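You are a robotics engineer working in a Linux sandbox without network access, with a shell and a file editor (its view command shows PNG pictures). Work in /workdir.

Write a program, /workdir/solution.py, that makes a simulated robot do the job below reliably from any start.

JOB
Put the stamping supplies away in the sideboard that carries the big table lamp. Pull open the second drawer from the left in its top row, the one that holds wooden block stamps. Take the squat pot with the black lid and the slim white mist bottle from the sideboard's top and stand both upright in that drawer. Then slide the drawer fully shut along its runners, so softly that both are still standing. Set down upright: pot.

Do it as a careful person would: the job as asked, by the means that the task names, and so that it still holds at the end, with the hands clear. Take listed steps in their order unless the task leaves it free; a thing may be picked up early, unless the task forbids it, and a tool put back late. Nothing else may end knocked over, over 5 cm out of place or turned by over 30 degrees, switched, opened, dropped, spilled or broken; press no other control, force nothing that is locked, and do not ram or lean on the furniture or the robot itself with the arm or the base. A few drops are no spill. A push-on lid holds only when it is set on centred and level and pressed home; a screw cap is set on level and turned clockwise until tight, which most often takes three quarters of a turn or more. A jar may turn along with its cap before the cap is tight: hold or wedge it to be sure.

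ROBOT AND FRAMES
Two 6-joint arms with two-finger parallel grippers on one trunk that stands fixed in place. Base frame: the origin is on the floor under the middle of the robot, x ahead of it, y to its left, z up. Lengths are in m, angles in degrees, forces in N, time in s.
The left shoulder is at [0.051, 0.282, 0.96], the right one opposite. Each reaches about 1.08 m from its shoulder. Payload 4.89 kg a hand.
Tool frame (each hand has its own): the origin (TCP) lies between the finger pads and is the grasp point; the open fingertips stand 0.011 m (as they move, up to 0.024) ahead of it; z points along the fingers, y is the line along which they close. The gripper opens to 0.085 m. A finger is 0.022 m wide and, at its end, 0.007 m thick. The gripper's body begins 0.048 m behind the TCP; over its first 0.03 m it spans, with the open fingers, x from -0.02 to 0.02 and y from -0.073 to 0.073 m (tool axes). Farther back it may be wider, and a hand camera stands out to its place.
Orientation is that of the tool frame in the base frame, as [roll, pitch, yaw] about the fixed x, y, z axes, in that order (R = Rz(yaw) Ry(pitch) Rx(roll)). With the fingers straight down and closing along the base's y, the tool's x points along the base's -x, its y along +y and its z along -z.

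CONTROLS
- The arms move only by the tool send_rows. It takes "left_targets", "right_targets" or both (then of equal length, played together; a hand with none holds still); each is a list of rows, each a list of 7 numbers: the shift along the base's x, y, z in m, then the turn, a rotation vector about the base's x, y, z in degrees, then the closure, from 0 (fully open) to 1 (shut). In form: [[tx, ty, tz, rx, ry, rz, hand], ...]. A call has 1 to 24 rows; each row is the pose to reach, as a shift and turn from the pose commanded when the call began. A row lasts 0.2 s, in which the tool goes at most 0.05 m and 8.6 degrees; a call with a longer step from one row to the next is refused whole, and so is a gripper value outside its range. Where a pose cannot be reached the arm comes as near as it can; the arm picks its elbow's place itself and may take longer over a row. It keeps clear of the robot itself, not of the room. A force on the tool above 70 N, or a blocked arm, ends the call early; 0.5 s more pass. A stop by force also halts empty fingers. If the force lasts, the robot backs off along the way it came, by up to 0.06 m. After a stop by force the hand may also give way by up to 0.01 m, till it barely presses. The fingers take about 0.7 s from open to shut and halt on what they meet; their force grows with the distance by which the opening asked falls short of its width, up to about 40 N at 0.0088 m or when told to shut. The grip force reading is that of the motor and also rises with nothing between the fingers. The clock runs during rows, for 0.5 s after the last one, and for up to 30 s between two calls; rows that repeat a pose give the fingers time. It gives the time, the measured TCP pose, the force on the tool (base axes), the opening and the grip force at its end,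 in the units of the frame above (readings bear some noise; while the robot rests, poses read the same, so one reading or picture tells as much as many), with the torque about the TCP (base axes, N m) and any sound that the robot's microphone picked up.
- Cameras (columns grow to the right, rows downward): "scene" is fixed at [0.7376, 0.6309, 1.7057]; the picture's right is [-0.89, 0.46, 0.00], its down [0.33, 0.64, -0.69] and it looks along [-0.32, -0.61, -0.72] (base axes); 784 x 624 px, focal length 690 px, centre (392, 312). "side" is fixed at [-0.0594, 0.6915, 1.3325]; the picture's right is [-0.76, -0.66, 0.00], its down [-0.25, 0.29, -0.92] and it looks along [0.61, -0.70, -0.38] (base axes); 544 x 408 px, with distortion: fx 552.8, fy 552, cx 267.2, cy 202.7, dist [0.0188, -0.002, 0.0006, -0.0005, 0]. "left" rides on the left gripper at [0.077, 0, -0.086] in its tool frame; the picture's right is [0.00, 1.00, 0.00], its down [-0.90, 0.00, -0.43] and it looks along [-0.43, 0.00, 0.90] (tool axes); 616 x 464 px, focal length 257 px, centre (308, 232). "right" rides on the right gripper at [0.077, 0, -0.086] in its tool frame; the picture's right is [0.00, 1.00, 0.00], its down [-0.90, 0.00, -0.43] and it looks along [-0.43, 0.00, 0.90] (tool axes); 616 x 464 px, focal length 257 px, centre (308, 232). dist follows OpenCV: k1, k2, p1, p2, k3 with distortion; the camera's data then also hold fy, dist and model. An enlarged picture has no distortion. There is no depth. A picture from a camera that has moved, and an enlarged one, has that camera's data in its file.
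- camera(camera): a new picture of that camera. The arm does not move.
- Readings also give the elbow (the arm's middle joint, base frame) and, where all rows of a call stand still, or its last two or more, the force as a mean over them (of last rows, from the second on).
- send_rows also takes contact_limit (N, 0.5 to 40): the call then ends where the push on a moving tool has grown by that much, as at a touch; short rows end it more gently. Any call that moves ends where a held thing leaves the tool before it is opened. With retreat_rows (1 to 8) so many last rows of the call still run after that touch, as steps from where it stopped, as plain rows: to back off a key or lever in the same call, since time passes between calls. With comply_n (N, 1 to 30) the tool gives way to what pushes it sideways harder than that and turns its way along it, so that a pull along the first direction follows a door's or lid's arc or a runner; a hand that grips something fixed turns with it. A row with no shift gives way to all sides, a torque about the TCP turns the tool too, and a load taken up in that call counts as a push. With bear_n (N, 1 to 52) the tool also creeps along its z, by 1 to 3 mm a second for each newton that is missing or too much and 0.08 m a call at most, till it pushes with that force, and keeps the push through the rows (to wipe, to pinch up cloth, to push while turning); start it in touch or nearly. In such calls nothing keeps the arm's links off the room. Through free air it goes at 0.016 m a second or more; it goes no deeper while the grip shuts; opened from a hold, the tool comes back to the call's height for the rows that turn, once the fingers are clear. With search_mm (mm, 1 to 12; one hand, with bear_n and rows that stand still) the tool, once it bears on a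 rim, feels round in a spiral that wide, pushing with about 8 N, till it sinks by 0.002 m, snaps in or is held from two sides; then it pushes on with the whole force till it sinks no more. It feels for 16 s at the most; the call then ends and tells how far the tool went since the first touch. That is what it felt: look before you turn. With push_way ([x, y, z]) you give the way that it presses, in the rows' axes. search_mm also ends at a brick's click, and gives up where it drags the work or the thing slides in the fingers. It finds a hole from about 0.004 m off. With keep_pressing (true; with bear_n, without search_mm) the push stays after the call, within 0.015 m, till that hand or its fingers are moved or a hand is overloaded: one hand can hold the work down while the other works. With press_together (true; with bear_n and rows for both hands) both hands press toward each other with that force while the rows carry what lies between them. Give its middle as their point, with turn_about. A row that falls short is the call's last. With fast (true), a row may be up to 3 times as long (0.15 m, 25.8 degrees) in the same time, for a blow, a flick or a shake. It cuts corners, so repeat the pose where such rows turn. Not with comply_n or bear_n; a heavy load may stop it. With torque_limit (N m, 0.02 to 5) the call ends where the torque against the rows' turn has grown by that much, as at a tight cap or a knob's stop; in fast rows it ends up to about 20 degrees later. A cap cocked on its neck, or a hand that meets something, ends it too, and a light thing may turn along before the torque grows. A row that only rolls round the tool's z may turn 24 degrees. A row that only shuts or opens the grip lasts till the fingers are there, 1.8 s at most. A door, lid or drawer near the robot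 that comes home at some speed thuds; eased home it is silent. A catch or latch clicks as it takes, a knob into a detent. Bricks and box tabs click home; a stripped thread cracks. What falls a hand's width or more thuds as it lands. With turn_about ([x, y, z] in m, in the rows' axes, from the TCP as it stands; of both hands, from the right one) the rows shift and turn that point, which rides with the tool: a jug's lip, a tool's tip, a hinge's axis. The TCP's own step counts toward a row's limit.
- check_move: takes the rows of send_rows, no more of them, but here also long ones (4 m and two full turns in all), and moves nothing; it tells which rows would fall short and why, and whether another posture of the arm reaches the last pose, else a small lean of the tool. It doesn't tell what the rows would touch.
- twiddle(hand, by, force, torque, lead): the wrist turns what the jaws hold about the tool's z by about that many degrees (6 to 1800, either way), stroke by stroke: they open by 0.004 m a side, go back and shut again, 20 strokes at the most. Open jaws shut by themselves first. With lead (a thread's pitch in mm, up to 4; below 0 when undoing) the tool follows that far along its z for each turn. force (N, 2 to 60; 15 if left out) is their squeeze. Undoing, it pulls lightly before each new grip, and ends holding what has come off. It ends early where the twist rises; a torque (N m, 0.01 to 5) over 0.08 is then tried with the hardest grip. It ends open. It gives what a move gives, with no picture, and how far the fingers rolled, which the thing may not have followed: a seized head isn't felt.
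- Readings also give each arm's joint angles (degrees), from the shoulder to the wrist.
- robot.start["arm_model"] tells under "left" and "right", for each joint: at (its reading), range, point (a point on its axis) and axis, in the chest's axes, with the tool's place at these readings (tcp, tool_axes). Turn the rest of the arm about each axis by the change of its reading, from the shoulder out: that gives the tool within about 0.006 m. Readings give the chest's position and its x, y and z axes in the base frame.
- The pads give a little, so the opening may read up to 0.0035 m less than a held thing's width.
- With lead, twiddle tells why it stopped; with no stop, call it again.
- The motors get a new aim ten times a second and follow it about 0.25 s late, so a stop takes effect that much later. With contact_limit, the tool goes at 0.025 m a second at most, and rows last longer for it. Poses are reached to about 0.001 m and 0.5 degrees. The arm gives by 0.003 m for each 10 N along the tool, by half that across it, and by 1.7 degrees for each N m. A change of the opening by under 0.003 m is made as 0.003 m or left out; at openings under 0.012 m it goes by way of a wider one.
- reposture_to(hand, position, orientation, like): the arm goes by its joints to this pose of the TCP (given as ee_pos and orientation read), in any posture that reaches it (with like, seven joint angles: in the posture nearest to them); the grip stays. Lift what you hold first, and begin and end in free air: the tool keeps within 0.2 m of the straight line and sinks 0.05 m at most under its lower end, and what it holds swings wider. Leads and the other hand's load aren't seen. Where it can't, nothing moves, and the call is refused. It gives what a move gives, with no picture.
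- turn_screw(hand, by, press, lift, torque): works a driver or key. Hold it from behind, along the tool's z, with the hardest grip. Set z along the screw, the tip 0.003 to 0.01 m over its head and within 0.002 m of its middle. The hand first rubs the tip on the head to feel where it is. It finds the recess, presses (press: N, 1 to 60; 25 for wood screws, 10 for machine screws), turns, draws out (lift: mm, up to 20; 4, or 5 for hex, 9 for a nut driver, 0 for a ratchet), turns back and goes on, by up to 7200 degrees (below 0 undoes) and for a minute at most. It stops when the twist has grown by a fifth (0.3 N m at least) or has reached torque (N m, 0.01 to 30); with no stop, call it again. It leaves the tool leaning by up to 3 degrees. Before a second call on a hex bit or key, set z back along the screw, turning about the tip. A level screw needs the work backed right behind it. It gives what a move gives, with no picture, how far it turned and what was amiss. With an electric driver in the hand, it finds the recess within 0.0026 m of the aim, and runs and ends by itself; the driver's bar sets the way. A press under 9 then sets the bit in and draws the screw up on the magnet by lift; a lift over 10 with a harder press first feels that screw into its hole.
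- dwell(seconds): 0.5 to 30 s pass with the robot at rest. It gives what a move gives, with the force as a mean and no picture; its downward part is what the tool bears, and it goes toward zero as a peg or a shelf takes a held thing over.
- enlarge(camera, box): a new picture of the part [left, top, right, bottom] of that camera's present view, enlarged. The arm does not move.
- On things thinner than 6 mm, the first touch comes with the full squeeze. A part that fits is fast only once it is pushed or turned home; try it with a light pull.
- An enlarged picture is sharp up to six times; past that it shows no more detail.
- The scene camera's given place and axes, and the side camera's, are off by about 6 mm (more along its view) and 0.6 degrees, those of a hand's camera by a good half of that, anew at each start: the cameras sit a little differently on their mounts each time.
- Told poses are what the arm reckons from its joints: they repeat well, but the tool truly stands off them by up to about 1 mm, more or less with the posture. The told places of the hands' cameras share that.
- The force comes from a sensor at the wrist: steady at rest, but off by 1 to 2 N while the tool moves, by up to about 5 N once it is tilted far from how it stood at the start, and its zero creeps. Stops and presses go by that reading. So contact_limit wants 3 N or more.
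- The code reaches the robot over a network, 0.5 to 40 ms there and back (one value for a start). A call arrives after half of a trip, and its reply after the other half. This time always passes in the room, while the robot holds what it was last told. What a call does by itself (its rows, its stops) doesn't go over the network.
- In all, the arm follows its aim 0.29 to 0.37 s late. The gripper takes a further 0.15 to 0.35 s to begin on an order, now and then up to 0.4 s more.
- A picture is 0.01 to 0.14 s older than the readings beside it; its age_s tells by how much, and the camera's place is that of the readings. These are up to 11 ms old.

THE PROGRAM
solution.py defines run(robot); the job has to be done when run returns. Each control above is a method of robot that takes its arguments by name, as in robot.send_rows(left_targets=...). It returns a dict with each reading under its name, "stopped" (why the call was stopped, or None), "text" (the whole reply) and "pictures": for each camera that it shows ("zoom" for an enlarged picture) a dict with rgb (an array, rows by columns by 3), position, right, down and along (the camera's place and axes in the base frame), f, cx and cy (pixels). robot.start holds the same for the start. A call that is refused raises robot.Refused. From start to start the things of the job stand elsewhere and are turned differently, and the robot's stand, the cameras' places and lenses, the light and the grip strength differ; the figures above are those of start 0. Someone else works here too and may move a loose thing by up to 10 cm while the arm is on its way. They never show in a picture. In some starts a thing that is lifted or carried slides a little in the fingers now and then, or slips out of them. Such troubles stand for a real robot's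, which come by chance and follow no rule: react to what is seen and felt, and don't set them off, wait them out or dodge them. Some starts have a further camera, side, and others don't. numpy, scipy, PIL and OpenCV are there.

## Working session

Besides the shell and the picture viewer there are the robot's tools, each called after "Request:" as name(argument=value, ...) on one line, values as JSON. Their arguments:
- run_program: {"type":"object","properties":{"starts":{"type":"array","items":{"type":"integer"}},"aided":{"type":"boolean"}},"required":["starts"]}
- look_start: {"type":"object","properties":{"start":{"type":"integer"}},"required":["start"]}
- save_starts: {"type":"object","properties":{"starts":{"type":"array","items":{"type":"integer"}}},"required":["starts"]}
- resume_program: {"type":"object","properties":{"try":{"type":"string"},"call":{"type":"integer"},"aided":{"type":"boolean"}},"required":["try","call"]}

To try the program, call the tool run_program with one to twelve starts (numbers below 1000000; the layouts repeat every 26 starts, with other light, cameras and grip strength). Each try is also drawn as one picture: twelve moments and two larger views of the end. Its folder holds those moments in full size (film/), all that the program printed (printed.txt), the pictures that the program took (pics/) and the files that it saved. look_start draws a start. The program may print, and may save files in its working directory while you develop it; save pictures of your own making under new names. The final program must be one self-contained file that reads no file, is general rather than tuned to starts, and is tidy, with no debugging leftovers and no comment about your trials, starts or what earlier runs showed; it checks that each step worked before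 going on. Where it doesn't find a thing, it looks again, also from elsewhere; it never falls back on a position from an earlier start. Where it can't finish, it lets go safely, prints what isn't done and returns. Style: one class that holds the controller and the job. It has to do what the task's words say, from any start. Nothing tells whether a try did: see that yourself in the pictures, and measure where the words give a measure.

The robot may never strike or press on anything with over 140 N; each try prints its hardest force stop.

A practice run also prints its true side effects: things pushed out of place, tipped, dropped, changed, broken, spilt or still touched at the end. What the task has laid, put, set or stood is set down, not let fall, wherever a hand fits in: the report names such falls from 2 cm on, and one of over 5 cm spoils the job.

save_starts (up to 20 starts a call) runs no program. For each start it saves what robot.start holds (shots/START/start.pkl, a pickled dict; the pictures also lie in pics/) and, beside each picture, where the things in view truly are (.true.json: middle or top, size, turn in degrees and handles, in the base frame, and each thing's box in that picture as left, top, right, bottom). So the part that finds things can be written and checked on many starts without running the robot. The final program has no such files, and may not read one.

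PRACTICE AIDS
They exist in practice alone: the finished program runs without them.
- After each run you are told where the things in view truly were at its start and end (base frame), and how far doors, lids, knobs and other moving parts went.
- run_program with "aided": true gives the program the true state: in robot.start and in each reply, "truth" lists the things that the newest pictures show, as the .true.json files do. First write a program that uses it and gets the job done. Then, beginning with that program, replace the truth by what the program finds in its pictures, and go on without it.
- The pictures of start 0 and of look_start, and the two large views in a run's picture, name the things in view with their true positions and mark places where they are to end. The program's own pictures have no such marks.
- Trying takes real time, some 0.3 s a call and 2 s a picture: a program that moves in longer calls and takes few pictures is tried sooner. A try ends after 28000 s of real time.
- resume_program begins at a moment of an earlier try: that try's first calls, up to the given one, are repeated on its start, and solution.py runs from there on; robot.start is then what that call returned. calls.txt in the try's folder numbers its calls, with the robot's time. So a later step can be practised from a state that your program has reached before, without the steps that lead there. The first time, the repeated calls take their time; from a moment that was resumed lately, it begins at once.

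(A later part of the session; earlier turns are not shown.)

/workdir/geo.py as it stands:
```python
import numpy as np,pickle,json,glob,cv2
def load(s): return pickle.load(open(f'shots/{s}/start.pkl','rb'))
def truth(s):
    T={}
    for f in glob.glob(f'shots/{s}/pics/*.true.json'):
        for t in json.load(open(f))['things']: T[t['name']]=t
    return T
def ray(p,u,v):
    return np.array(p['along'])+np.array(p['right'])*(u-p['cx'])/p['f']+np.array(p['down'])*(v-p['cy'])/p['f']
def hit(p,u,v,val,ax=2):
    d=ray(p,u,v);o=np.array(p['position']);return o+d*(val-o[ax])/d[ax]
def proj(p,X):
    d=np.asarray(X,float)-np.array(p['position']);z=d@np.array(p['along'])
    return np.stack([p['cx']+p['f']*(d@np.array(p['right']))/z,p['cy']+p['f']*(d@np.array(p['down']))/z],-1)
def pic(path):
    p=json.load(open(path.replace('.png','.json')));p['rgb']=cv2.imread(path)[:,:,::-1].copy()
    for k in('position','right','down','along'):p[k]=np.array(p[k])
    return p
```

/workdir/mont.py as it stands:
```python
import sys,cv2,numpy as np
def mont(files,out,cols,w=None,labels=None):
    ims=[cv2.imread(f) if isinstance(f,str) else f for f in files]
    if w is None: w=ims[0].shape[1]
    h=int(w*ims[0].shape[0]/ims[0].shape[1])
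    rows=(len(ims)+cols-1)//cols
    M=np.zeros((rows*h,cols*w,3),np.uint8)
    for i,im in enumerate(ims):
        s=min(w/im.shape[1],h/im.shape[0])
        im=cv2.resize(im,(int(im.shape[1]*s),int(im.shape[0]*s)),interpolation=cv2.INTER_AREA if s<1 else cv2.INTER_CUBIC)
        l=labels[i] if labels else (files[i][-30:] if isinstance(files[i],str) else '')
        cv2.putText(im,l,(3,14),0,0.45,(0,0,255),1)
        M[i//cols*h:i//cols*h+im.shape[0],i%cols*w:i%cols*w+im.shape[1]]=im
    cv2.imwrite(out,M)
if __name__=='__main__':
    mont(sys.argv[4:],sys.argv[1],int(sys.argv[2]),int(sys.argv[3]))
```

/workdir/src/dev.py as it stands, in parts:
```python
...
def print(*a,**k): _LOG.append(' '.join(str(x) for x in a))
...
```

```bash
cd /workdir; cat > lg.py <<'E'
import pickle,cv2,numpy as np
def load_log(run):
    L=pickle.load(open(f'/workdir/runs/{run}/log.pkl','rb'))
    for e in L:
        for p in e['pics'].values(): p['rgb']=cv2.imdecode(p['rgb'],1)
    return L
E
python3 - <<'E'
from lg import *
from mont import mont
L=load_log('008_start1')
ims=[];lb=[]
for e in L[1:]:
    for k,p in e['pics'].items(): ims.append(p['rgb'][:,:,::-1].copy());lb.append(str(e['n']))
print(len(ims))
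sel=[0,1,2,3,4,5,7,8,10,11,12,13,15,16,17,19,20,21,22,23,24,26,27,28]
mont([ims[i] for i in sel if i<len(ims)],'v/a.png',6,330,[lb[i] for i in sel if i<len(ims)])
E
```

```text
29
```

View /workdir/v/a.png

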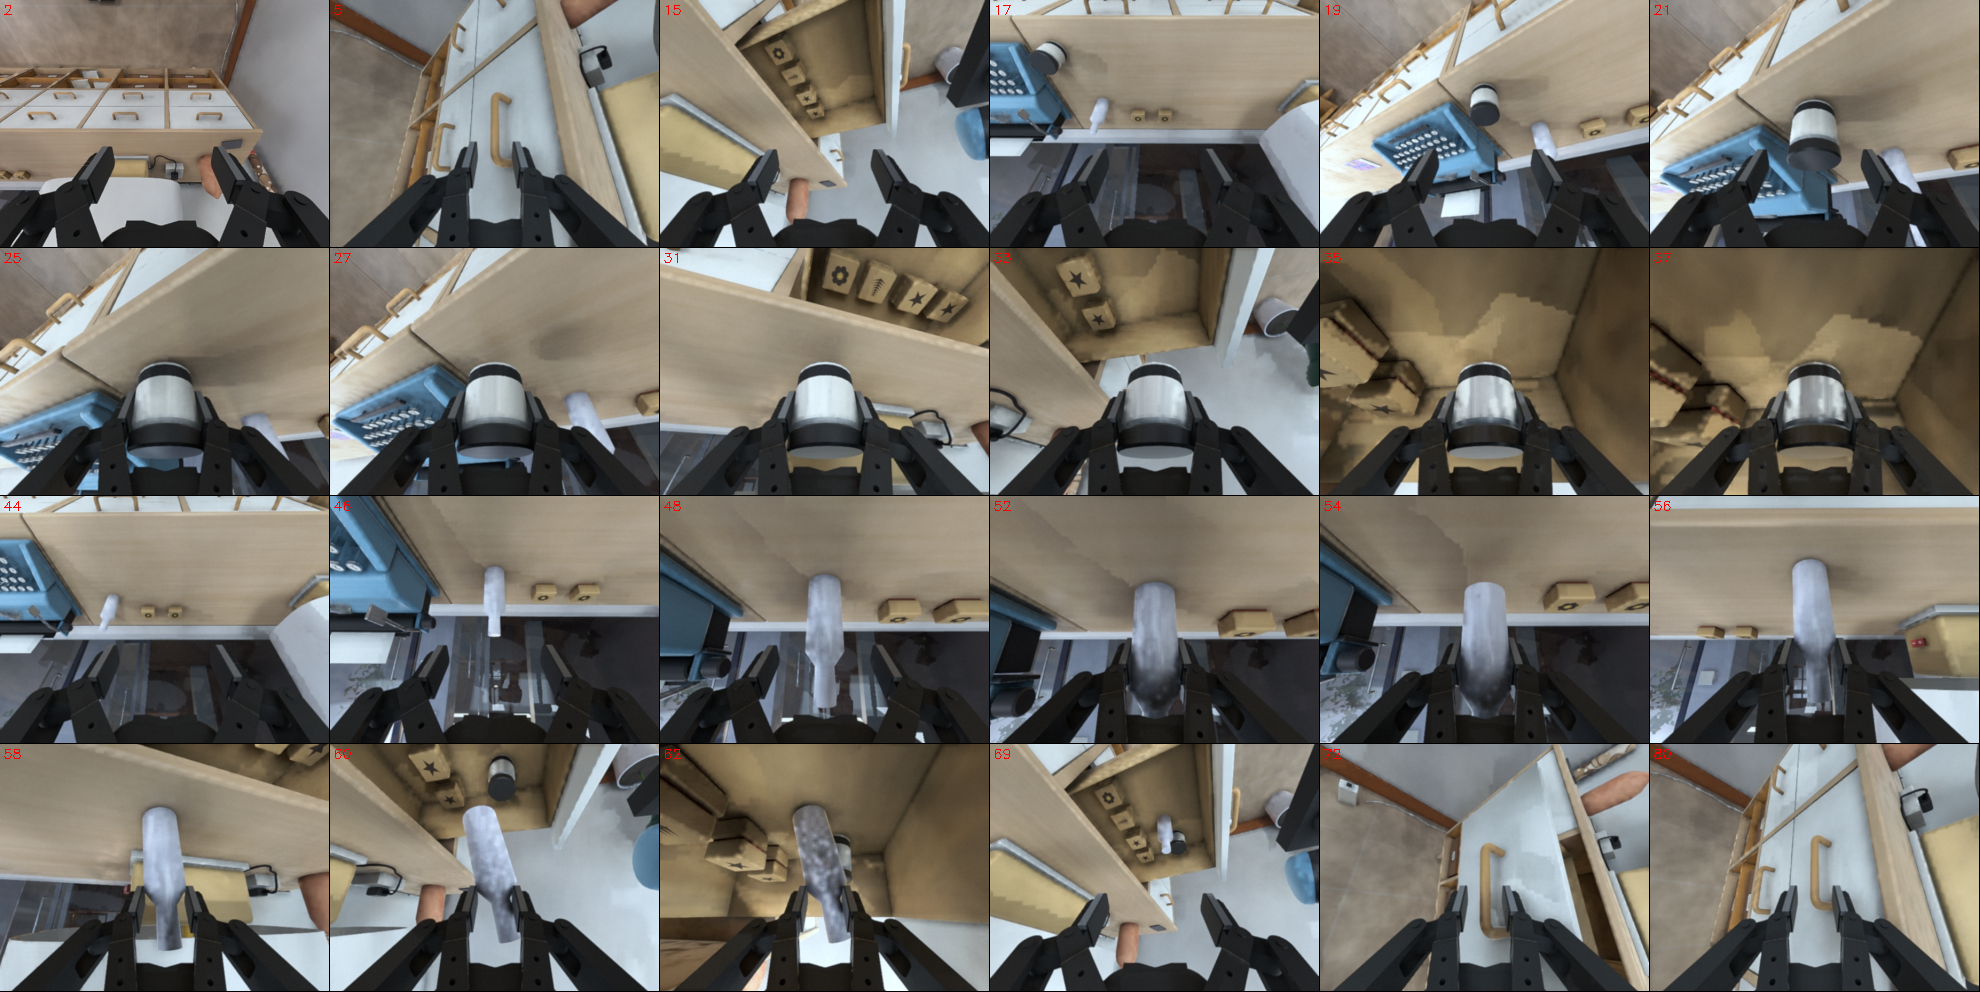

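```bash
cd /workdir; cat > t4.py <<'E'
from lg import *
from geo import *
import glob,os
np.set_printoptions(precision=2,suppress=True,linewidth=200)
def feat(p,X):
    uv=proj(p,X);im=cv2.GaussianBlur(p['rgb'].astype(np.float32),(0,0),1.2)+6
    ok=(uv[:,0]>0)&(uv[:,0]<615)&(uv[:,1]>0)&(uv[:,1]<275)
    if ok.sum()<1: return np.array([np.nan]*2)
    v=im[uv[ok,1].astype(int),uv[ok,0].astype(int)]
    return np.array([np.median(np.log(v[:,0]/v[:,2])),np.median(np.log(v.mean(1)))])
for r in sorted(glob.glob('runs/00[67]*')):
    L=load_log(os.path.basename(r));o=L[-1]['origin']
    S=set()
    for e in L:
        for t in e['truth']:
            if 'stamp' in t['name']:
                c=np.array(t['centre'])-o
                if c[2]<.9: c[0]+=e['opened']
                if c[2]>.79: S.add(tuple(np.round(c,2).tolist()))
    print(r[5:],sorted(S))
    out={}
    for e in L[1:]:
        p=e['pics'].get('right')
        if p is None or np.abs(e['origin']).sum()==0 or e['state']['right_width']<.08: continue
        for nm,hs in(('primer pot',(.033,.061)),('ink mist bottle',(.04,))):
            t=e['T'].get(nm)
            if not t or t['tilt']>5: continue
            f=np.array([*t['centre'][:2],t['foot_top_z'][0]]);d=p['position']-f;d[2]=0;d/=np.linalg.norm(d)
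            ring=f+.05*np.array([[np.cos(a),np.sin(a),0] for a in np.arange(0,6.3,.3)])
            w=feat(p,ring)
            v=[feat(p,(f+d*.022+[0,0,h])[None])-w for h in hs]
            k=(nm[:3],'top' if f[2]>.9 else 'dr')
            if not np.isnan(np.array(v)).any() and k not in out: out[k]=np.r_[w,np.ravel(v)]
    print('    ',*[f'{k[0]}-{k[1]} {v}' for k,v in sorted(out.items())])
E
python3 t4.py
```

```text
006_start3 [(0.26, -0.11, 0.8), (0.26, -0.04, 0.8), (0.26, 0.04, 0.8), (0.26, 0.11, 0.8), (0.32, -0.75, 0.96), (0.32, -0.66, 0.96)]Traceback (most recent call last):
  File "/workdir/t4.py", line 24, in <module>
    if p is None or np.abs(e['origin']).sum()==0 or e['state']['right_width']<.08: continue
                                                    ~~~~~~~~~~^^^^^^^^^^^^^^^
KeyError: 'right_width'
```

```bash
cd /workdir && ls && cat src/head.py src/motion.py
```

```text
base.py
e1.py
geo.py
kin.py
lg.py
mont.py
pics
runs
shots
solution.py
src
start0
summ.py
t.py
t2.py
t3.py
t4.py
v
"""Put the primer pot and the mist bottle away in the sideboard's stamp drawer.

The left hand's camera finds the sideboard; the right hand does the work. From then
on all places are in the sideboard's frame: its origin is on the floor under the middle
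of the shut drawer's handle, x points into the sideboard, y to the left and z up.
"""
from types import SimpleNamespace

import cv2
import numpy as np
from scipy.spatial.transform import Rotation

UP = np.array([0.0, 0.0, 1.0])

# The furniture.
TOP = 0.95
HANDLE = np.array([0.0, 0.0, 0.86])
HANDLE_ROD = 0.0115
DRAWER_PITCH = 0.3625
DRAWER_FLOOR = 0.763
STROKE, LEAST_STROKE = 0.24, 0.19
ROOM = [  # boxes that the arm keeps out of
    [(0.018, -2.0, 0.0), (0.50, 0.55, TOP)],         # carcass and window sill
    [(-0.006, -2.0, 0.85), (0.02, -0.30, 0.87)],     # the neighbours' handles
    [(0.50, -2.0, 0.0), (0.60, 1.0, 2.5)],           # window
    [(0.117, -0.287, 1.05), (0.347, 0.233, 1.375)],  # lamp shade
    [(0.165, -0.175, TOP), (0.30, 0.25, 1.05)],      # lamp foot
    [(0.07, -1.30, TOP), (0.42, -0.925, 1.02)],      # typewriter keys
    [(0.22, -1.33, TOP), (0.42, -0.90, 1.11)],       # typewriter carriage
]
DRAWER = [  # the same for the drawer, when shut
    [(0.033, -0.172, 0.755), (0.053, 0.172, 0.935)],       # front
    [(0.05, -0.168, 0.755), (0.40, -0.152, 0.885)],        # right wall
    [(0.05, 0.152, 0.755), (0.40, 0.168, 0.885)],          # left wall
    [(0.05, -0.16, 0.74), (0.40, 0.16, DRAWER_FLOOR)],     # floor
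    [(0.235, -0.16, DRAWER_FLOOR), (0.40, 0.16, 0.82)],    # stamps
]

# The things: outline as (height, radius), and where the fingers take them.
THINGS = {
    "pot": SimpleNamespace(
        outline=np.array([(0, 0.0255), (0.053, 0.0255), (0.054, 0.027), (0.068, 0.027)]),
        hold_upright=0.050, hold_lying=0.040),
    "bottle": SimpleNamespace(
        outline=np.array([(0, 0.021), (0.085, 0.021), (0.100, 0.011), (0.135, 0.011)]),
        hold_upright=0.123, hold_lying=0.065),
}

# The right arm, in the base frame.
SHOULDER = np.array([0.06, -0.42, 0.96])
UPPER_ARM, FOREARM, WRIST_OFFSET, WRIST_LINK, TOOL_LENGTH = 0.425, 0.392, 0.134, 0.1, 0.242
FULL_OPENING = 0.085
HOVER = TOP + 0.185  # a hand at this height is above both things


class PutAway:
    """The controller and the job."""

    def __init__(self, robot):
        self.robot = robot
        self.state = dict(robot.start)
        self.closure = {"left": 0.0, "right": 0.0}
        self.origin, self.axes = np.zeros(3), np.eye(3)
        self.opened = 0.0
        self.seen = {}
        self.held = None

    # ---------------------------------------------------------------- geometry

    @staticmethod
    def unit(vector):
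        return np.asarray(vector, float) / np.linalg.norm(vector)

    @staticmethod
    def spin(degrees):
        return Rotation.from_euler("z", degrees, degrees=True).as_matrix()

    def tool_axes(self, along, closing):
        z, y = self.unit(along), self.unit(closing)
        return np.column_stack([np.cross(y, z), y, z])

    def leaning(self, tilt, heading=0.0):
        """Fingers down, then tilted to point toward the heading; the camera trails."""
        t = np.radians(tilt)
        return self.spin(heading) @ self.tool_axes([np.sin(t), 0, -np.cos(t)], [0, 1, 0])

    @staticmethod
    def trace(path, step, turn, ease=False):
        """The poses along a path, at most step metres and turn degrees apart."""
        poses = []
        for (p, a), (q, b) in zip(path, path[1:]):
            twist = Rotation.from_matrix(b @ a.T).as_rotvec()
            count = max(np.linalg.norm(q - p) / step, np.degrees(np.linalg.norm(twist)) / turn)
            count = max(int(np.ceil(count)), 1)
            if ease:
                k = np.arange(count + 2)
                shares = np.cumsum(np.minimum(np.minimum(k + 1, count + 2 - k), 3.0))
            else:
                shares = np.arange(1.0, count + 1)
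            poses += [(p + s * (q - p), Rotation.from_rotvec(s * twist).as_matrix() @ a)
                      for s in shares / shares[-1]]
        return poses

    # ---------------------------------------------------------------- controller

    def pose(self, hand="right"):
        turn = Rotation.from_euler("xyz", self.state[f"{hand}_orientation"], degrees=True)
        place = np.array(self.state[f"{hand}_ee_pos"]) - self.origin
        return self.axes.T @ place, self.axes.T @ turn.as_matrix()

    def force(self):
        return self.axes.T @ np.array(self.state["right_force"])

    def width(self):
        return self.state["right_width"]

    def rows(self, poses, hand):
        p, a = self.pose(hand)
        turns = [Rotation.from_matrix(b @ a.T).as_rotvec(degrees=True) for _, b in poses]
        return {f"{hand}_targets": [
            [*(self.axes @ (q - p)).tolist(), *(self.axes @ turn).tolist(), self.closure[hand]]
            for (q, _), turn in zip(poses, turns)]}

    def move(self, *path, hand="right", step=0.04, turn=7.0, **limits):
        """Follow a path. Tells whether its end was reached with no stop."""
        poses = self.trace([self.pose(hand), *path], step, turn, ease=not limits)
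        while poses:
            part, poses = poses[:24], poses[24:]
            self.state.update(self.robot.send_rows(**self.rows(part, hand), **limits))
            if self.state["stopped"] or not self.near(part[-1], hand):
                return False
        return True

    def near(self, pose, hand):
        p, a = self.pose(hand)
        return (np.linalg.norm(pose[0] - p) < 0.008
                and Rotation.from_matrix(pose[1] @ a.T).magnitude() < np.radians(1.5))

    def shift(self, offset, **how):
        p, a = self.pose()
        return self.move((p + offset, a), **how)

    def fingers(self, opening):
        self.closure["right"] = float(np.clip(1 - opening / FULL_OPENING, 0, 1))
        self.state.update(self.robot.send_rows(**self.rows([self.pose()], "right")))

    def reachable(self, path):
        return "fall short" not in self.robot.check_move(**self.rows(path, "right"))["text"]

    # ---------------------------------------------------------------- clearance

    def arm_balls(self, p, a):
        """The right arm's wrist and forearm as balls, or None for a pose out of its reach."""
        shoulder = self.axes.T @ (SHOULDER - self.origin)
        wrist = p - TOOL_LENGTH * a[:, 2]
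        dx, dy, _ = wrist - shoulder
        if np.hypot(dx, dy) < 2 * WRIST_OFFSET:
            return None
        swing = np.arctan2(dy, dx) - np.arcsin(WRIST_OFFSET / np.hypot(dx, dy))
        side = np.array([-np.sin(swing), np.cos(swing), 0.0])
        back = np.cross(side, a[:, 2])
        if np.linalg.norm(back) < 0.3 or self.unit(back) @ a[:, 0] < np.cos(np.radians(168)):
            return None
        knee = wrist + WRIST_LINK * self.unit(back)
        end = knee - WRIST_OFFSET * side
        span = np.linalg.norm(end - shoulder)
        if not 0.2 < span < UPPER_ARM + FOREARM - 0.012:
            return None
        line = (end - shoulder) / span
        out = (span ** 2 + UPPER_ARM ** 2 - FOREARM ** 2) / (2 * span)
        elbow = shoulder + out * line + np.sqrt(UPPER_ARM ** 2 - out ** 2) * np.cross(line, side)
        balls = [(wrist - 0.02 * a[:, 2], 0.055), (knee + 0.015 * side, 0.055),
                 ((knee + end) / 2, 0.045), (end - 0.005 * side, 0.058)]
        balls += [(end + s * (elbow - end), 0.048) for s in (0.2, 0.4, 0.6, 0.8)]
        return np.array([[*centre, radius] for centre, radius in balls])

    @staticmethod
    def hand_balls(opening):
        """The gripper and its camera as balls (x, y, z, radius) in the tool frame."""
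        y = opening / 2
        balls = [(0.08, 0, -0.098, 0.023), (0.05, 0, -0.114, 0.012), (-0.042, 0, -0.1, 0.023),
                 (0, 0, -0.075, 0.027)]
        balls += [(0, 0, z, 0.041) for z in (-0.11, -0.14, -0.17, -0.2, -0.23)]
        for s in (-1, 1):
            tip = 0.019 - 2.0 * y ** 2 / 0.3
            balls += [(x, s * (y + 0.003), tip, 0.005) for x in (-0.007, 0.007)]
            balls += [(0, s * (y + 0.006), -0.004, 0.012), (0, s * (y + 0.009), -0.028, 0.016),
                      (0, s * (0.028 + 0.6 * y), -0.058, 0.02), (0, s * 0.04, -0.088, 0.02)]
        return np.array(balls)

    @staticmethod
    def thing_balls(name, foot, axis):
        heights, radii = THINGS[name].outline.T
        along = np.linspace(0.6 * radii[0], heights[-1] - 0.6 * radii[-1], 7)
        return np.column_stack([foot + np.outer(along, axis), np.interp(along, heights, radii)])

    def clearance(self, path, opening, but=None, load=None):
        """The least gap that arm, hand and load keep along a path; -1 out of reach."""
        own = self.hand_balls(opening)
        if load is not None:
            own = np.vstack([own, self.thing_balls(load.name, load.foot, load.axis)])
        balls = []
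        for p, a in path[:1] + self.trace(path, 0.015, 6.0):
            arm = self.arm_balls(p, a)
            if arm is None:
                return -1.0
            balls += [arm, np.column_stack([p + own[:, :3] @ a.T, own[:, 3]])]
        balls = np.vstack(balls)
        centres = balls[:, None, :3]
        boxes = np.vstack([ROOM, np.array(DRAWER) - [self.opened, 0, 0]])
        outside = np.maximum(np.maximum(boxes[:, 0] - centres, centres - boxes[:, 1]), 0)
        gaps = [np.linalg.norm(outside, axis=2)]
        for thing in self.seen.values():
            if thing.name != but:
                other = self.thing_balls(thing.name, thing.foot, thing.axis)
                gaps.append(np.linalg.norm(centres - other[:, :3], axis=2) - other[:, 3] - 0.003)
        return float((np.hstack(gaps).min(axis=1) - balls[:, 3]).min())
```

```bash
cd /workdir && cat src/job0.py src/dev.py geo.py lg.py mont.py t4.py; ls runs
```

```text
    def handle_pose(self, back=0.0):
        pitch, slant = np.radians([45, 47])
        front = np.array([np.cos(pitch), 0, -np.sin(pitch)])
        axes = self.tool_axes(np.cos(slant) * front + [0, np.sin(slant), 0],
                              [np.sin(pitch), 0, np.cos(pitch)])
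        return HANDLE - [self.opened, 0, 0] - back * axes[:, 2], axes

    def run(self):
        D=self.dev
        self.move((np.array([.36,.45,1.27]),self.leaning(15)),hand="left")
        self.look("left")
        H=np.array(D.T['lamp sideboard second upper drawer']['handles'][0])
        self.move((np.array([.36,.62,1.3]),self.leaning(0,20)),(np.array([.15,.72,1.3]),self.leaning(0,70)),hand="left")
        self.origin=H*[1,1,0]
        p,a=self.handle_pose(.08)
        self.closure['right']=.6
        path=[(np.array([-.14,-.2,1.05]),a),(p,a)]
        print('clear',self.clearance([self.pose()]+path,.034),self.clearance([self.handle_pose()],.034))
        self.move(*path)
        self.look()
        self.move(self.handle_pose(),step=.01,contact_limit=10)
        self.fingers(0)
        x0=self.pose()[0][0]
        self.shift([-.004,0,0]);self.shift([-.006,0,0]);
        self.shift([-STROKE+.005,0,0],step=.012)
        self.opened=x0-self.pose()[0][0]
        print('opened',self.opened)
        self.fingers(.034)
        p,a=self.handle_pose(.04)
        self.move((p,a),(np.array([p[0]+.02,p[1]-.02,1.08]),a),(np.array([-.09,-.1,1.1]),self.leaning(25,70)))
        self.fingers(1)
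        self.look()
        for name,spot in(('pot',(.145,.095)),('bottle',(.145,.015))):
          for attempt in range(3):
            self.move((np.array([-.02,-.35,1.2]),self.leaning(25,20)),(np.array([.05,-.6,1.27]),self.leaning(25)))
            self.look()
            self.seen=D.things(self)
            ok=False
            for k in range(4):
                t=self.seen[name];h,tau={'pot':(.038,25),'bottle':(.065,45)}[name]
                if t.axis[2]<.9: print('LYING');return
                best=None
                for az in range(-90,91,15):
                    a=self.leaning(tau,az);p=t.foot+h*UP
                    path=[(p-a[:,2]*(HOVER-p[2])/-a[2,2],a),(p,a)]
                    c=self.clearance(path,.085,name)
                    s=min(c,.02)-abs(az)*1e-4
                    if best is None or s>best[0]: best=(s,c,az,path)
                _,c,az,path=best
                print(name,'az',az,'clear',c)
                self.move(path[0]);self.look();self.seen=D.things(self)
                if np.linalg.norm(self.seen[name].foot-t.foot)>.005: print('MOVED at hover');continue
                self.move((path[1][0]-path[1][1][:,2]*.045,path[1][1]),step=.02);self.look();self.seen=D.things(self)
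                if np.linalg.norm(self.seen[name].foot-t.foot)>.005: print('MOVED at near');self.move(path[0]);continue
                self.move(path[1],step=.01,contact_limit=6);self.look();self.seen=D.things(self)
                if np.linalg.norm(self.seen[name].foot-t.foot)>.005: print('MOVED at grasp');self.move(path[0]);continue
                break
            self.fingers(0);w=self.width();self.look()
            p,a=path[1]
            load=SimpleNamespace(name=name,foot=a.T@(t.foot-p),axis=a.T@UP)
            sp=np.array([spot[0]-self.opened,spot[1],DRAWER_FLOOR+h])
            for lift in(.04,.085,.155):
                z=TOP+h+lift
                route=[(np.r_[p[:2],z],a),(np.array([.065,-.37,z]),self.leaning(tau,0)),(np.array([.065,-.12,z]),self.leaning(tau,15)),(np.r_[sp[:2],z],self.leaning(tau,80))]
                c=self.clearance(route,w,name,load)
                if c>.008:break
            print('lift',lift,c,'place',self.clearance([route[-1],(sp+[0,0,.03],route[-1][1])],w,name,load),self.clearance([(sp,route[-1][1])],w+.025,name))
            for r in route+[(sp+[0,0,.035],route[-1][1])]:
                self.move(r,step=.025,turn=5);self.look();D.inhand(self,name)
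                if self.width()<w-.008: break
            else:
                self.shift([0,0,-.05],step=.0025,contact_limit=4);print('down',self.pose()[0]-sp);self.look()
                self.fingers(w+.025);self.shift([0,0,1.1-self.pose()[0][2]],step=.025);self.fingers(1)
                self.move((np.array([-.09,-.1,1.1]),self.leaning(25,70)));self.look();self.seen=D.things(self)
                break
            print('SLIPPED');self.fingers(1);self.shift(-self.pose()[1][:,2]*.1);self.look();print(D.things(self))
        p,a=self.handle_pose(.04)
        self.closure['right']=.6
        self.move((np.array([p[0]+.02,p[1]-.02,1.08]),a),(p,a));self.look()
        self.move(self.handle_pose(),step=.01,contact_limit=10)
        self.fingers(0)
        self.shift([self.opened-.015,0,0],step=.008)
        self.shift([.04,0,0],step=.002,contact_limit=12)
        print('shut',self.pose()[0][0]-x0)
        self.opened=0
        self.fingers(.034)
        p,a=self.handle_pose(.08)
        self.move((p,a));self.look()
        self.move((np.array([-.14,-.2,1.05]),a))

    def look(self,hand='right'):
        self.state.update(self.robot.camera(camera=hand))

def run(robot):
    d=Dev(robot);j=PutAway(d);j.dev=d;d.job=j
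    try: j.run()
    finally: d.save()

import pickle,re,builtins
_LOG=[]
def print(*a,**k): _LOG.append(' '.join(str(x) for x in a))
np.set_printoptions(precision=4,suppress=True,linewidth=200)
class Dev:
    N={'pot':'primer pot','bottle':'ink mist bottle'}
    def __init__(s,r):
        s.r=r;s.start=r.start;s.Refused=r.Refused;s.T={};s.log=[];s.n=0;s.note(r.start,'start',{})
    def note(s,rep,what,kw):
        for t in rep.get('truth') or []:
            if 'centre' in t:
                o=s.T.get(t['name'])
                s.T[t['name']]=t
        if what=='check_move':
            print('#',s.n,'check',rep['text'][:200]);return
        extra=[l for l in rep['text'].split('\n') if not re.match(r'(t:|left_|right_|chest|(left|right) joints allow)',l) and l.strip()]
        if what in('send_rows','dwell'):
            h='left' if 'left_targets' in kw else 'right';j=s.job
            print('#',s.n,'t',rep['t'],h[0],len(kw.get(h+'_targets',[])),np.round(j.axes.T@(np.array(rep[h+'_ee_pos'])-j.origin),4),'F',rep[h+'_force'],'w',rep[h+'_width'],'q',[int(x) for x in rep[h+'_joint angles']],extra or '')
        if rep.get('pictures'):
            s.log.append(dict(n=s.n,pics={k:{a:(cv2.imencode('.png',b)[1] if a=='rgb' else b) for a,b in v.items()} for k,v in rep['pictures'].items() if k in('left','right','zoom')},truth=rep.get('truth'),T=dict(s.T),state={k:v for k,v in rep.items() if k not in('pictures','truth','text')},origin=getattr(getattr(s,'job',None),'origin',None),opened=getattr(getattr(s,'job',None),'opened',0)))
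    def __getattr__(s,name):
        def f(**kw):
            rep=getattr(s.r,name)(**kw);s.n+=1;s.note(rep,name,kw);return rep
        return f
    def things(s,j):
        out={}
        for k,n in s.N.items():
            if n in s.T:
                t=s.T[n];h=THINGS[k].outline[-1,0];c=j.axes.T@(np.array(t['centre'])-j.origin)
                ax=UP if t['tilt']<10 else np.array([1.,0,0])
                out[k]=SimpleNamespace(name=k,foot=c-ax*h/2,axis=ax)
        return out
    def inhand(s,j,name):
        t=s.T[s.N[name]];p,a=j.pose();c=j.axes.T@(np.array(t['centre'])-j.origin)
        print('   inhand',name,a.T@(c-p),'tilt',t['tilt'],'w',j.width())
    def save(s):
        pickle.dump(s.log,open('log.pkl','wb'));open('log.txt','w').write('\n'.join(_LOG)+'\n');_LOG.clear()
import numpy as np,pickle,json,glob,cv2
def load(s): return pickle.load(open(f'shots/{s}/start.pkl','rb'))
def truth(s):
    T={}
    for f in glob.glob(f'shots/{s}/pics/*.true.json'):
        for t in json.load(open(f))['things']: T[t['name']]=t
    return T
def ray(p,u,v):
    return np.array(p['along'])+np.array(p['right'])*(u-p['cx'])/p['f']+np.array(p['down'])*(v-p['cy'])/p['f']
def hit(p,u,v,val,ax=2):
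    d=ray(p,u,v);o=np.array(p['position']);return o+d*(val-o[ax])/d[ax]
def proj(p,X):
    d=np.asarray(X,float)-np.array(p['position']);z=d@np.array(p['along'])
    return np.stack([p['cx']+p['f']*(d@np.array(p['right']))/z,p['cy']+p['f']*(d@np.array(p['down']))/z],-1)
def pic(path):
    p=json.load(open(path.replace('.png','.json')));p['rgb']=cv2.imread(path)[:,:,::-1].copy()
    for k in('position','right','down','along'):p[k]=np.array(p[k])
    return p
import pickle,cv2,numpy as np
def load_log(run):
    L=pickle.load(open(f'/workdir/runs/{run}/log.pkl','rb'))
    for e in L:
        for p in e['pics'].values(): p['rgb']=cv2.imdecode(p['rgb'],1)
    return L
import sys,cv2,numpy as np
def mont(files,out,cols,w=None,labels=None):
    ims=[cv2.imread(f) if isinstance(f,str) else f for f in files]
    if w is None: w=ims[0].shape[1]
    h=int(w*ims[0].shape[0]/ims[0].shape[1])
    rows=(len(ims)+cols-1)//cols
    M=np.zeros((rows*h,cols*w,3),np.uint8)
    for i,im in enumerate(ims):
        s=min(w/im.shape[1],h/im.shape[0])
        im=cv2.resize(im,(int(im.shape[1]*s),int(im.shape[0]*s)),interpolation=cv2.INTER_AREA if s<1 else cv2.INTER_CUBIC)
        l=labels[i] if labels else (files[i][-30:] if isinstance(files[i],str) else '')
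        cv2.putText(im,l,(3,14),0,0.45,(0,0,255),1)
        M[i//cols*h:i//cols*h+im.shape[0],i%cols*w:i%cols*w+im.shape[1]]=im
    cv2.imwrite(out,M)
if __name__=='__main__':
    mont(sys.argv[4:],sys.argv[1],int(sys.argv[2]),int(sys.argv[3]))
from lg import *
from geo import *
import glob,os
np.set_printoptions(precision=2,suppress=True,linewidth=200)
def feat(p,X):
    uv=proj(p,X);im=cv2.GaussianBlur(p['rgb'].astype(np.float32),(0,0),1.2)+6
    ok=(uv[:,0]>0)&(uv[:,0]<615)&(uv[:,1]>0)&(uv[:,1]<275)
    if ok.sum()<1: return np.array([np.nan]*2)
    v=im[uv[ok,1].astype(int),uv[ok,0].astype(int)]
    return np.array([np.median(np.log(v[:,0]/v[:,2])),np.median(np.log(v.mean(1)))])
for r in sorted(glob.glob('runs/00[67]*')):
    L=load_log(os.path.basename(r));o=L[-1]['origin']
    S=set()
    for e in L:
        for t in e['truth']:
            if 'stamp' in t['name']:
                c=np.array(t['centre'])-o
                if c[2]<.9: c[0]+=e['opened']
                if c[2]>.79: S.add(tuple(np.round(c,2).tolist()))
    print(r[5:],sorted(S))
    out={}
    for e in L[1:]:
        p=e['pics'].get('right')
        if p is None or np.abs(e['origin']).sum()==0 or e['state']['right_width']<.08: continue
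        for nm,hs in(('primer pot',(.033,.061)),('ink mist bottle',(.04,))):
            t=e['T'].get(nm)
            if not t or t['tilt']>5: continue
            f=np.array([*t['centre'][:2],t['foot_top_z'][0]]);d=p['position']-f;d[2]=0;d/=np.linalg.norm(d)
            ring=f+.05*np.array([[np.cos(a),np.sin(a),0] for a in np.arange(0,6.3,.3)])
            w=feat(p,ring)
            v=[feat(p,(f+d*.022+[0,0,h])[None])-w for h in hs]
            k=(nm[:3],'top' if f[2]>.9 else 'dr')
            if not np.isnan(np.array(v)).any() and k not in out: out[k]=np.r_[w,np.ravel(v)]
    print('    ',*[f'{k[0]}-{k[1]} {v}' for k,v in sorted(out.items())])
003_start3
004_start3
005_start3
006_start3
007_start0
007_start1
007_start10
007_start12
007_start14
007_start23
007_start6
007_start9
008_start1
008_start10
008_start14
008_start9
```

```bash
cd /workdir && sed -i "s/ or e\['state'\]\['right_width'\]<.08: continue/: continue/" t4.py && python3 t4.py; python3 -c "
from lg import *
L=load_log('008_start9')
for e in L[:4]: print(e['n'],e['state'].keys(),[ (k,list(v.keys())) for k,v in e['pics'].items()])
print(L[4]['truth'])
"
```

```text
006_start3 [(0.26, -0.11, 0.8), (0.26, -0.04, 0.8), (0.26, 0.04, 0.8), (0.26, 0.11, 0.8), (0.32, -0.75, 0.96), (0.32, -0.66, 0.96)]
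     ink-dr [ 0.51  4.45 -0.56  0.71] ink-top [ 0.3   5.04 -0.37  0.36] pri-dr [ 0.52  4.42 -0.41  0.04 -0.52 -0.42] pri-top [ 0.26  5.02 -0.22  0.3  -0.35 -0.87]
007_start0 [(0.26, -0.11, 0.8), (0.26, -0.04, 0.8), (0.26, 0.04, 0.8), (0.26, 0.11, 0.8), (0.32, -0.71, 0.96), (0.32, -0.61, 0.96)]
     ink-dr [ 0.56  4.45 -0.57  0.74] ink-top [ 0.32  5.11 -0.34  0.12] pri-dr [ 0.59  4.39 -0.45  0.   -0.52 -0.46] pri-top [ 0.33  5.02 -0.25  0.19 -0.28 -0.71]
007_start1 [(0.26, -0.11, 0.8), (0.26, -0.04, 0.8), (0.26, 0.04, 0.8), (0.26, 0.11, 0.8), (0.32, -0.66, 0.96), (0.32, -0.56, 0.96)]
     ink-dr [ 0.4   4.44 -0.51  0.47] ink-top [ 0.19  4.91 -0.36  0.36] pri-dr [ 0.42  4.44 -0.42  0.43 -0.51 -0.28] pri-top [ 0.18  4.88 -0.23  0.38 -0.27 -0.86]
007_start10 [(0.26, -0.11, 0.8), (0.26, -0.04, 0.8), (0.26, 0.04, 0.8), (0.26, 0.11, 0.8), (0.32, -0.53, 0.96), (0.32, -0.43, 0.96)]
     ink-top [ 0.3   4.99 -0.35  0.4 ] pri-dr [ 0.52  4.39 -0.46  0.31 -0.52 -0.51] pri-top [ 0.3   4.8  -0.27  0.53 -0.32 -0.66]
007_start12 [(0.26, -0.11, 0.8), (0.26, -0.04, 0.8), (0.26, 0.04, 0.8), (0.26, 0.11, 0.8), (0.32, -0.48, 0.96), (0.32, -0.38, 0.96)]
     ink-dr [ 0.55  4.45 -0.51  0.45] ink-top [ 0.32  4.98 -0.35  0.42] pri-dr [ 0.56  4.51 -0.41  0.16 -0.43 -0.64] pri-top [ 0.31  5.03 -0.25  0.35 -0.24 -0.49]
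007_start14 [(0.26, -0.11, 0.8), (0.26, -0.04, 0.8), (0.26, 0.04, 0.8), (0.26, 0.11, 0.8), (0.32, -0.72, 0.96), (0.32, -0.62, 0.96)]
     ink-dr [ 0.56  4.5  -0.49  0.13] ink-top [ 0.29  5.03 -0.3   0.26] pri-dr [ 0.56  4.57 -0.45  0.44 -0.43 -0.64] pri-top [ 0.3   5.05 -0.22  0.26 -0.2  -0.79]
007_start23 [(0.26, -0.11, 0.8), (0.26, -0.04, 0.8), (0.26, 0.04, 0.8), (0.26, 0.11, 0.8), (0.32, -0.6, 0.96), (0.32, -0.5, 0.96)]
     ink-dr [ 0.5   4.6  -0.51  0.48] ink-top [ 0.29  5.01 -0.36  0.25] pri-dr [ 0.51  4.58 -0.36 -0.18 -0.39 -0.66] pri-top [ 0.26  5.07 -0.24  0.11 -0.22 -0.74]
007_start6 [(0.26, -0.11, 0.8), (0.26, -0.04, 0.8), (0.26, 0.04, 0.8), (0.26, 0.11, 0.8), (0.32, -0.46, 0.96), (0.32, -0.36, 0.96)]
     ink-dr [ 0.58  4.55 -0.57  0.66] ink-top [ 0.36  5.03 -0.35  0.33] pri-dr [ 0.57  4.82 -0.43  0.48 -0.28 -0.74] pri-top [ 0.36  5.08 -0.25  0.26 -0.31 -0.77]
007_start9 [(0.26, -0.11, 0.8), (0.26, -0.04, 0.8), (0.26, 0.04, 0.8), (0.26, 0.11, 0.8), (0.32, -0.47, 0.96), (0.32, -0.37, 0.96)]
     ink-dr [ 0.47  4.41 -0.45  0.26] ink-top [ 0.26  5.2  -0.35  0.27] pri-dr [ 0.5   4.54 -0.39  0.06 -0.42 -0.05] pri-top [ 0.23  5.08 -0.21 -0.15 -0.23 -0.84]
0 dict_keys(['stopped', 't', 'left_ee_pos', 'left_orientation', 'left_force', 'left_moment', 'left_width', 'left_grasp_force', 'left_joint angles', 'left_elbow', 'right_ee_pos', 'right_orientation', 'right_force', 'right_moment', 'right_width', 'right_grasp_force', 'right_joint angles', 'right_elbow', 'chest position', 'chest axes', 'arm_model']) [('right', ['position', 'right', 'down', 'along', 'f', 'cx', 'cy', 'age_s', 'rgb']), ('left', ['position', 'right', 'down', 'along', 'f', 'cx', 'cy', 'age_s', 'rgb'])]
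2 dict_keys(['stopped', 'taken']) [('left', ['position', 'right', 'down', 'along', 'f', 'cx', 'cy', 'age_s', 'rgb'])]
5 dict_keys(['stopped', 'taken']) [('right', ['position', 'right', 'down', 'along', 'f', 'cx', 'cy', 'age_s', 'rgb'])]
15 dict_keys(['stopped', 'taken']) [('right', ['position', 'right', 'down', 'along', 'f', 'cx', 'cy', 'age_s', 'rgb'])]
[{'name': 'lamp sideboard second upper drawer', 'centre': [0.468, 0.282, 0.813], 'handles': [[0.317, 0.282, 0.86]], 'moves': 'slides', 'axis': [-1.0, 0.0, 0.0], 'now': 0.2414, 'shut_open': [0.0, 0.26]}, {'name': 'primer pot', 'centre': [0.638, -0.47, 0.984], 'size': [0.054, 0.051, 0.068], 'yaw': -142.0, 'tilt': 0, 'foot_top_z': [0.95, 1.018]}, {'name': 'lamp sideboard second upper drawer', 'top': [0.509, 0.282, 0.763], 'size': [0.3, 0.26], 'yaw': -90.0}, {'name': 'ink mist bottle', 'centre': [0.746, -0.082, 1.017], 'size': [0.042, 0.042, 0.135], 'yaw': -82.0, 'tilt': 0, 'foot_top_z': [0.95, 1.085]}, {'name': 'flower block stamp', 'centre': [0.88, -0.187, 0.964], 'size': [0.048, 0.048, 0.028], 'yaw': -90.0, 'tilt': 0, 'foot_top_z': [0.95, 0.978]}]
```

```bash
cd /workdir && python3 -c "
from lg import *
from mont import mont
L=load_log('008_start9')
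ims=[];lab=[]
for e in L[1:17]:
    for k,p in e['pics'].items(): ims.append(p['rgb'][:,:,::-1].copy());lab.append(str(e['n'])+k)
mont(ims,'v/a.png',4,480,lab)
"
```

```text
(no output)
```

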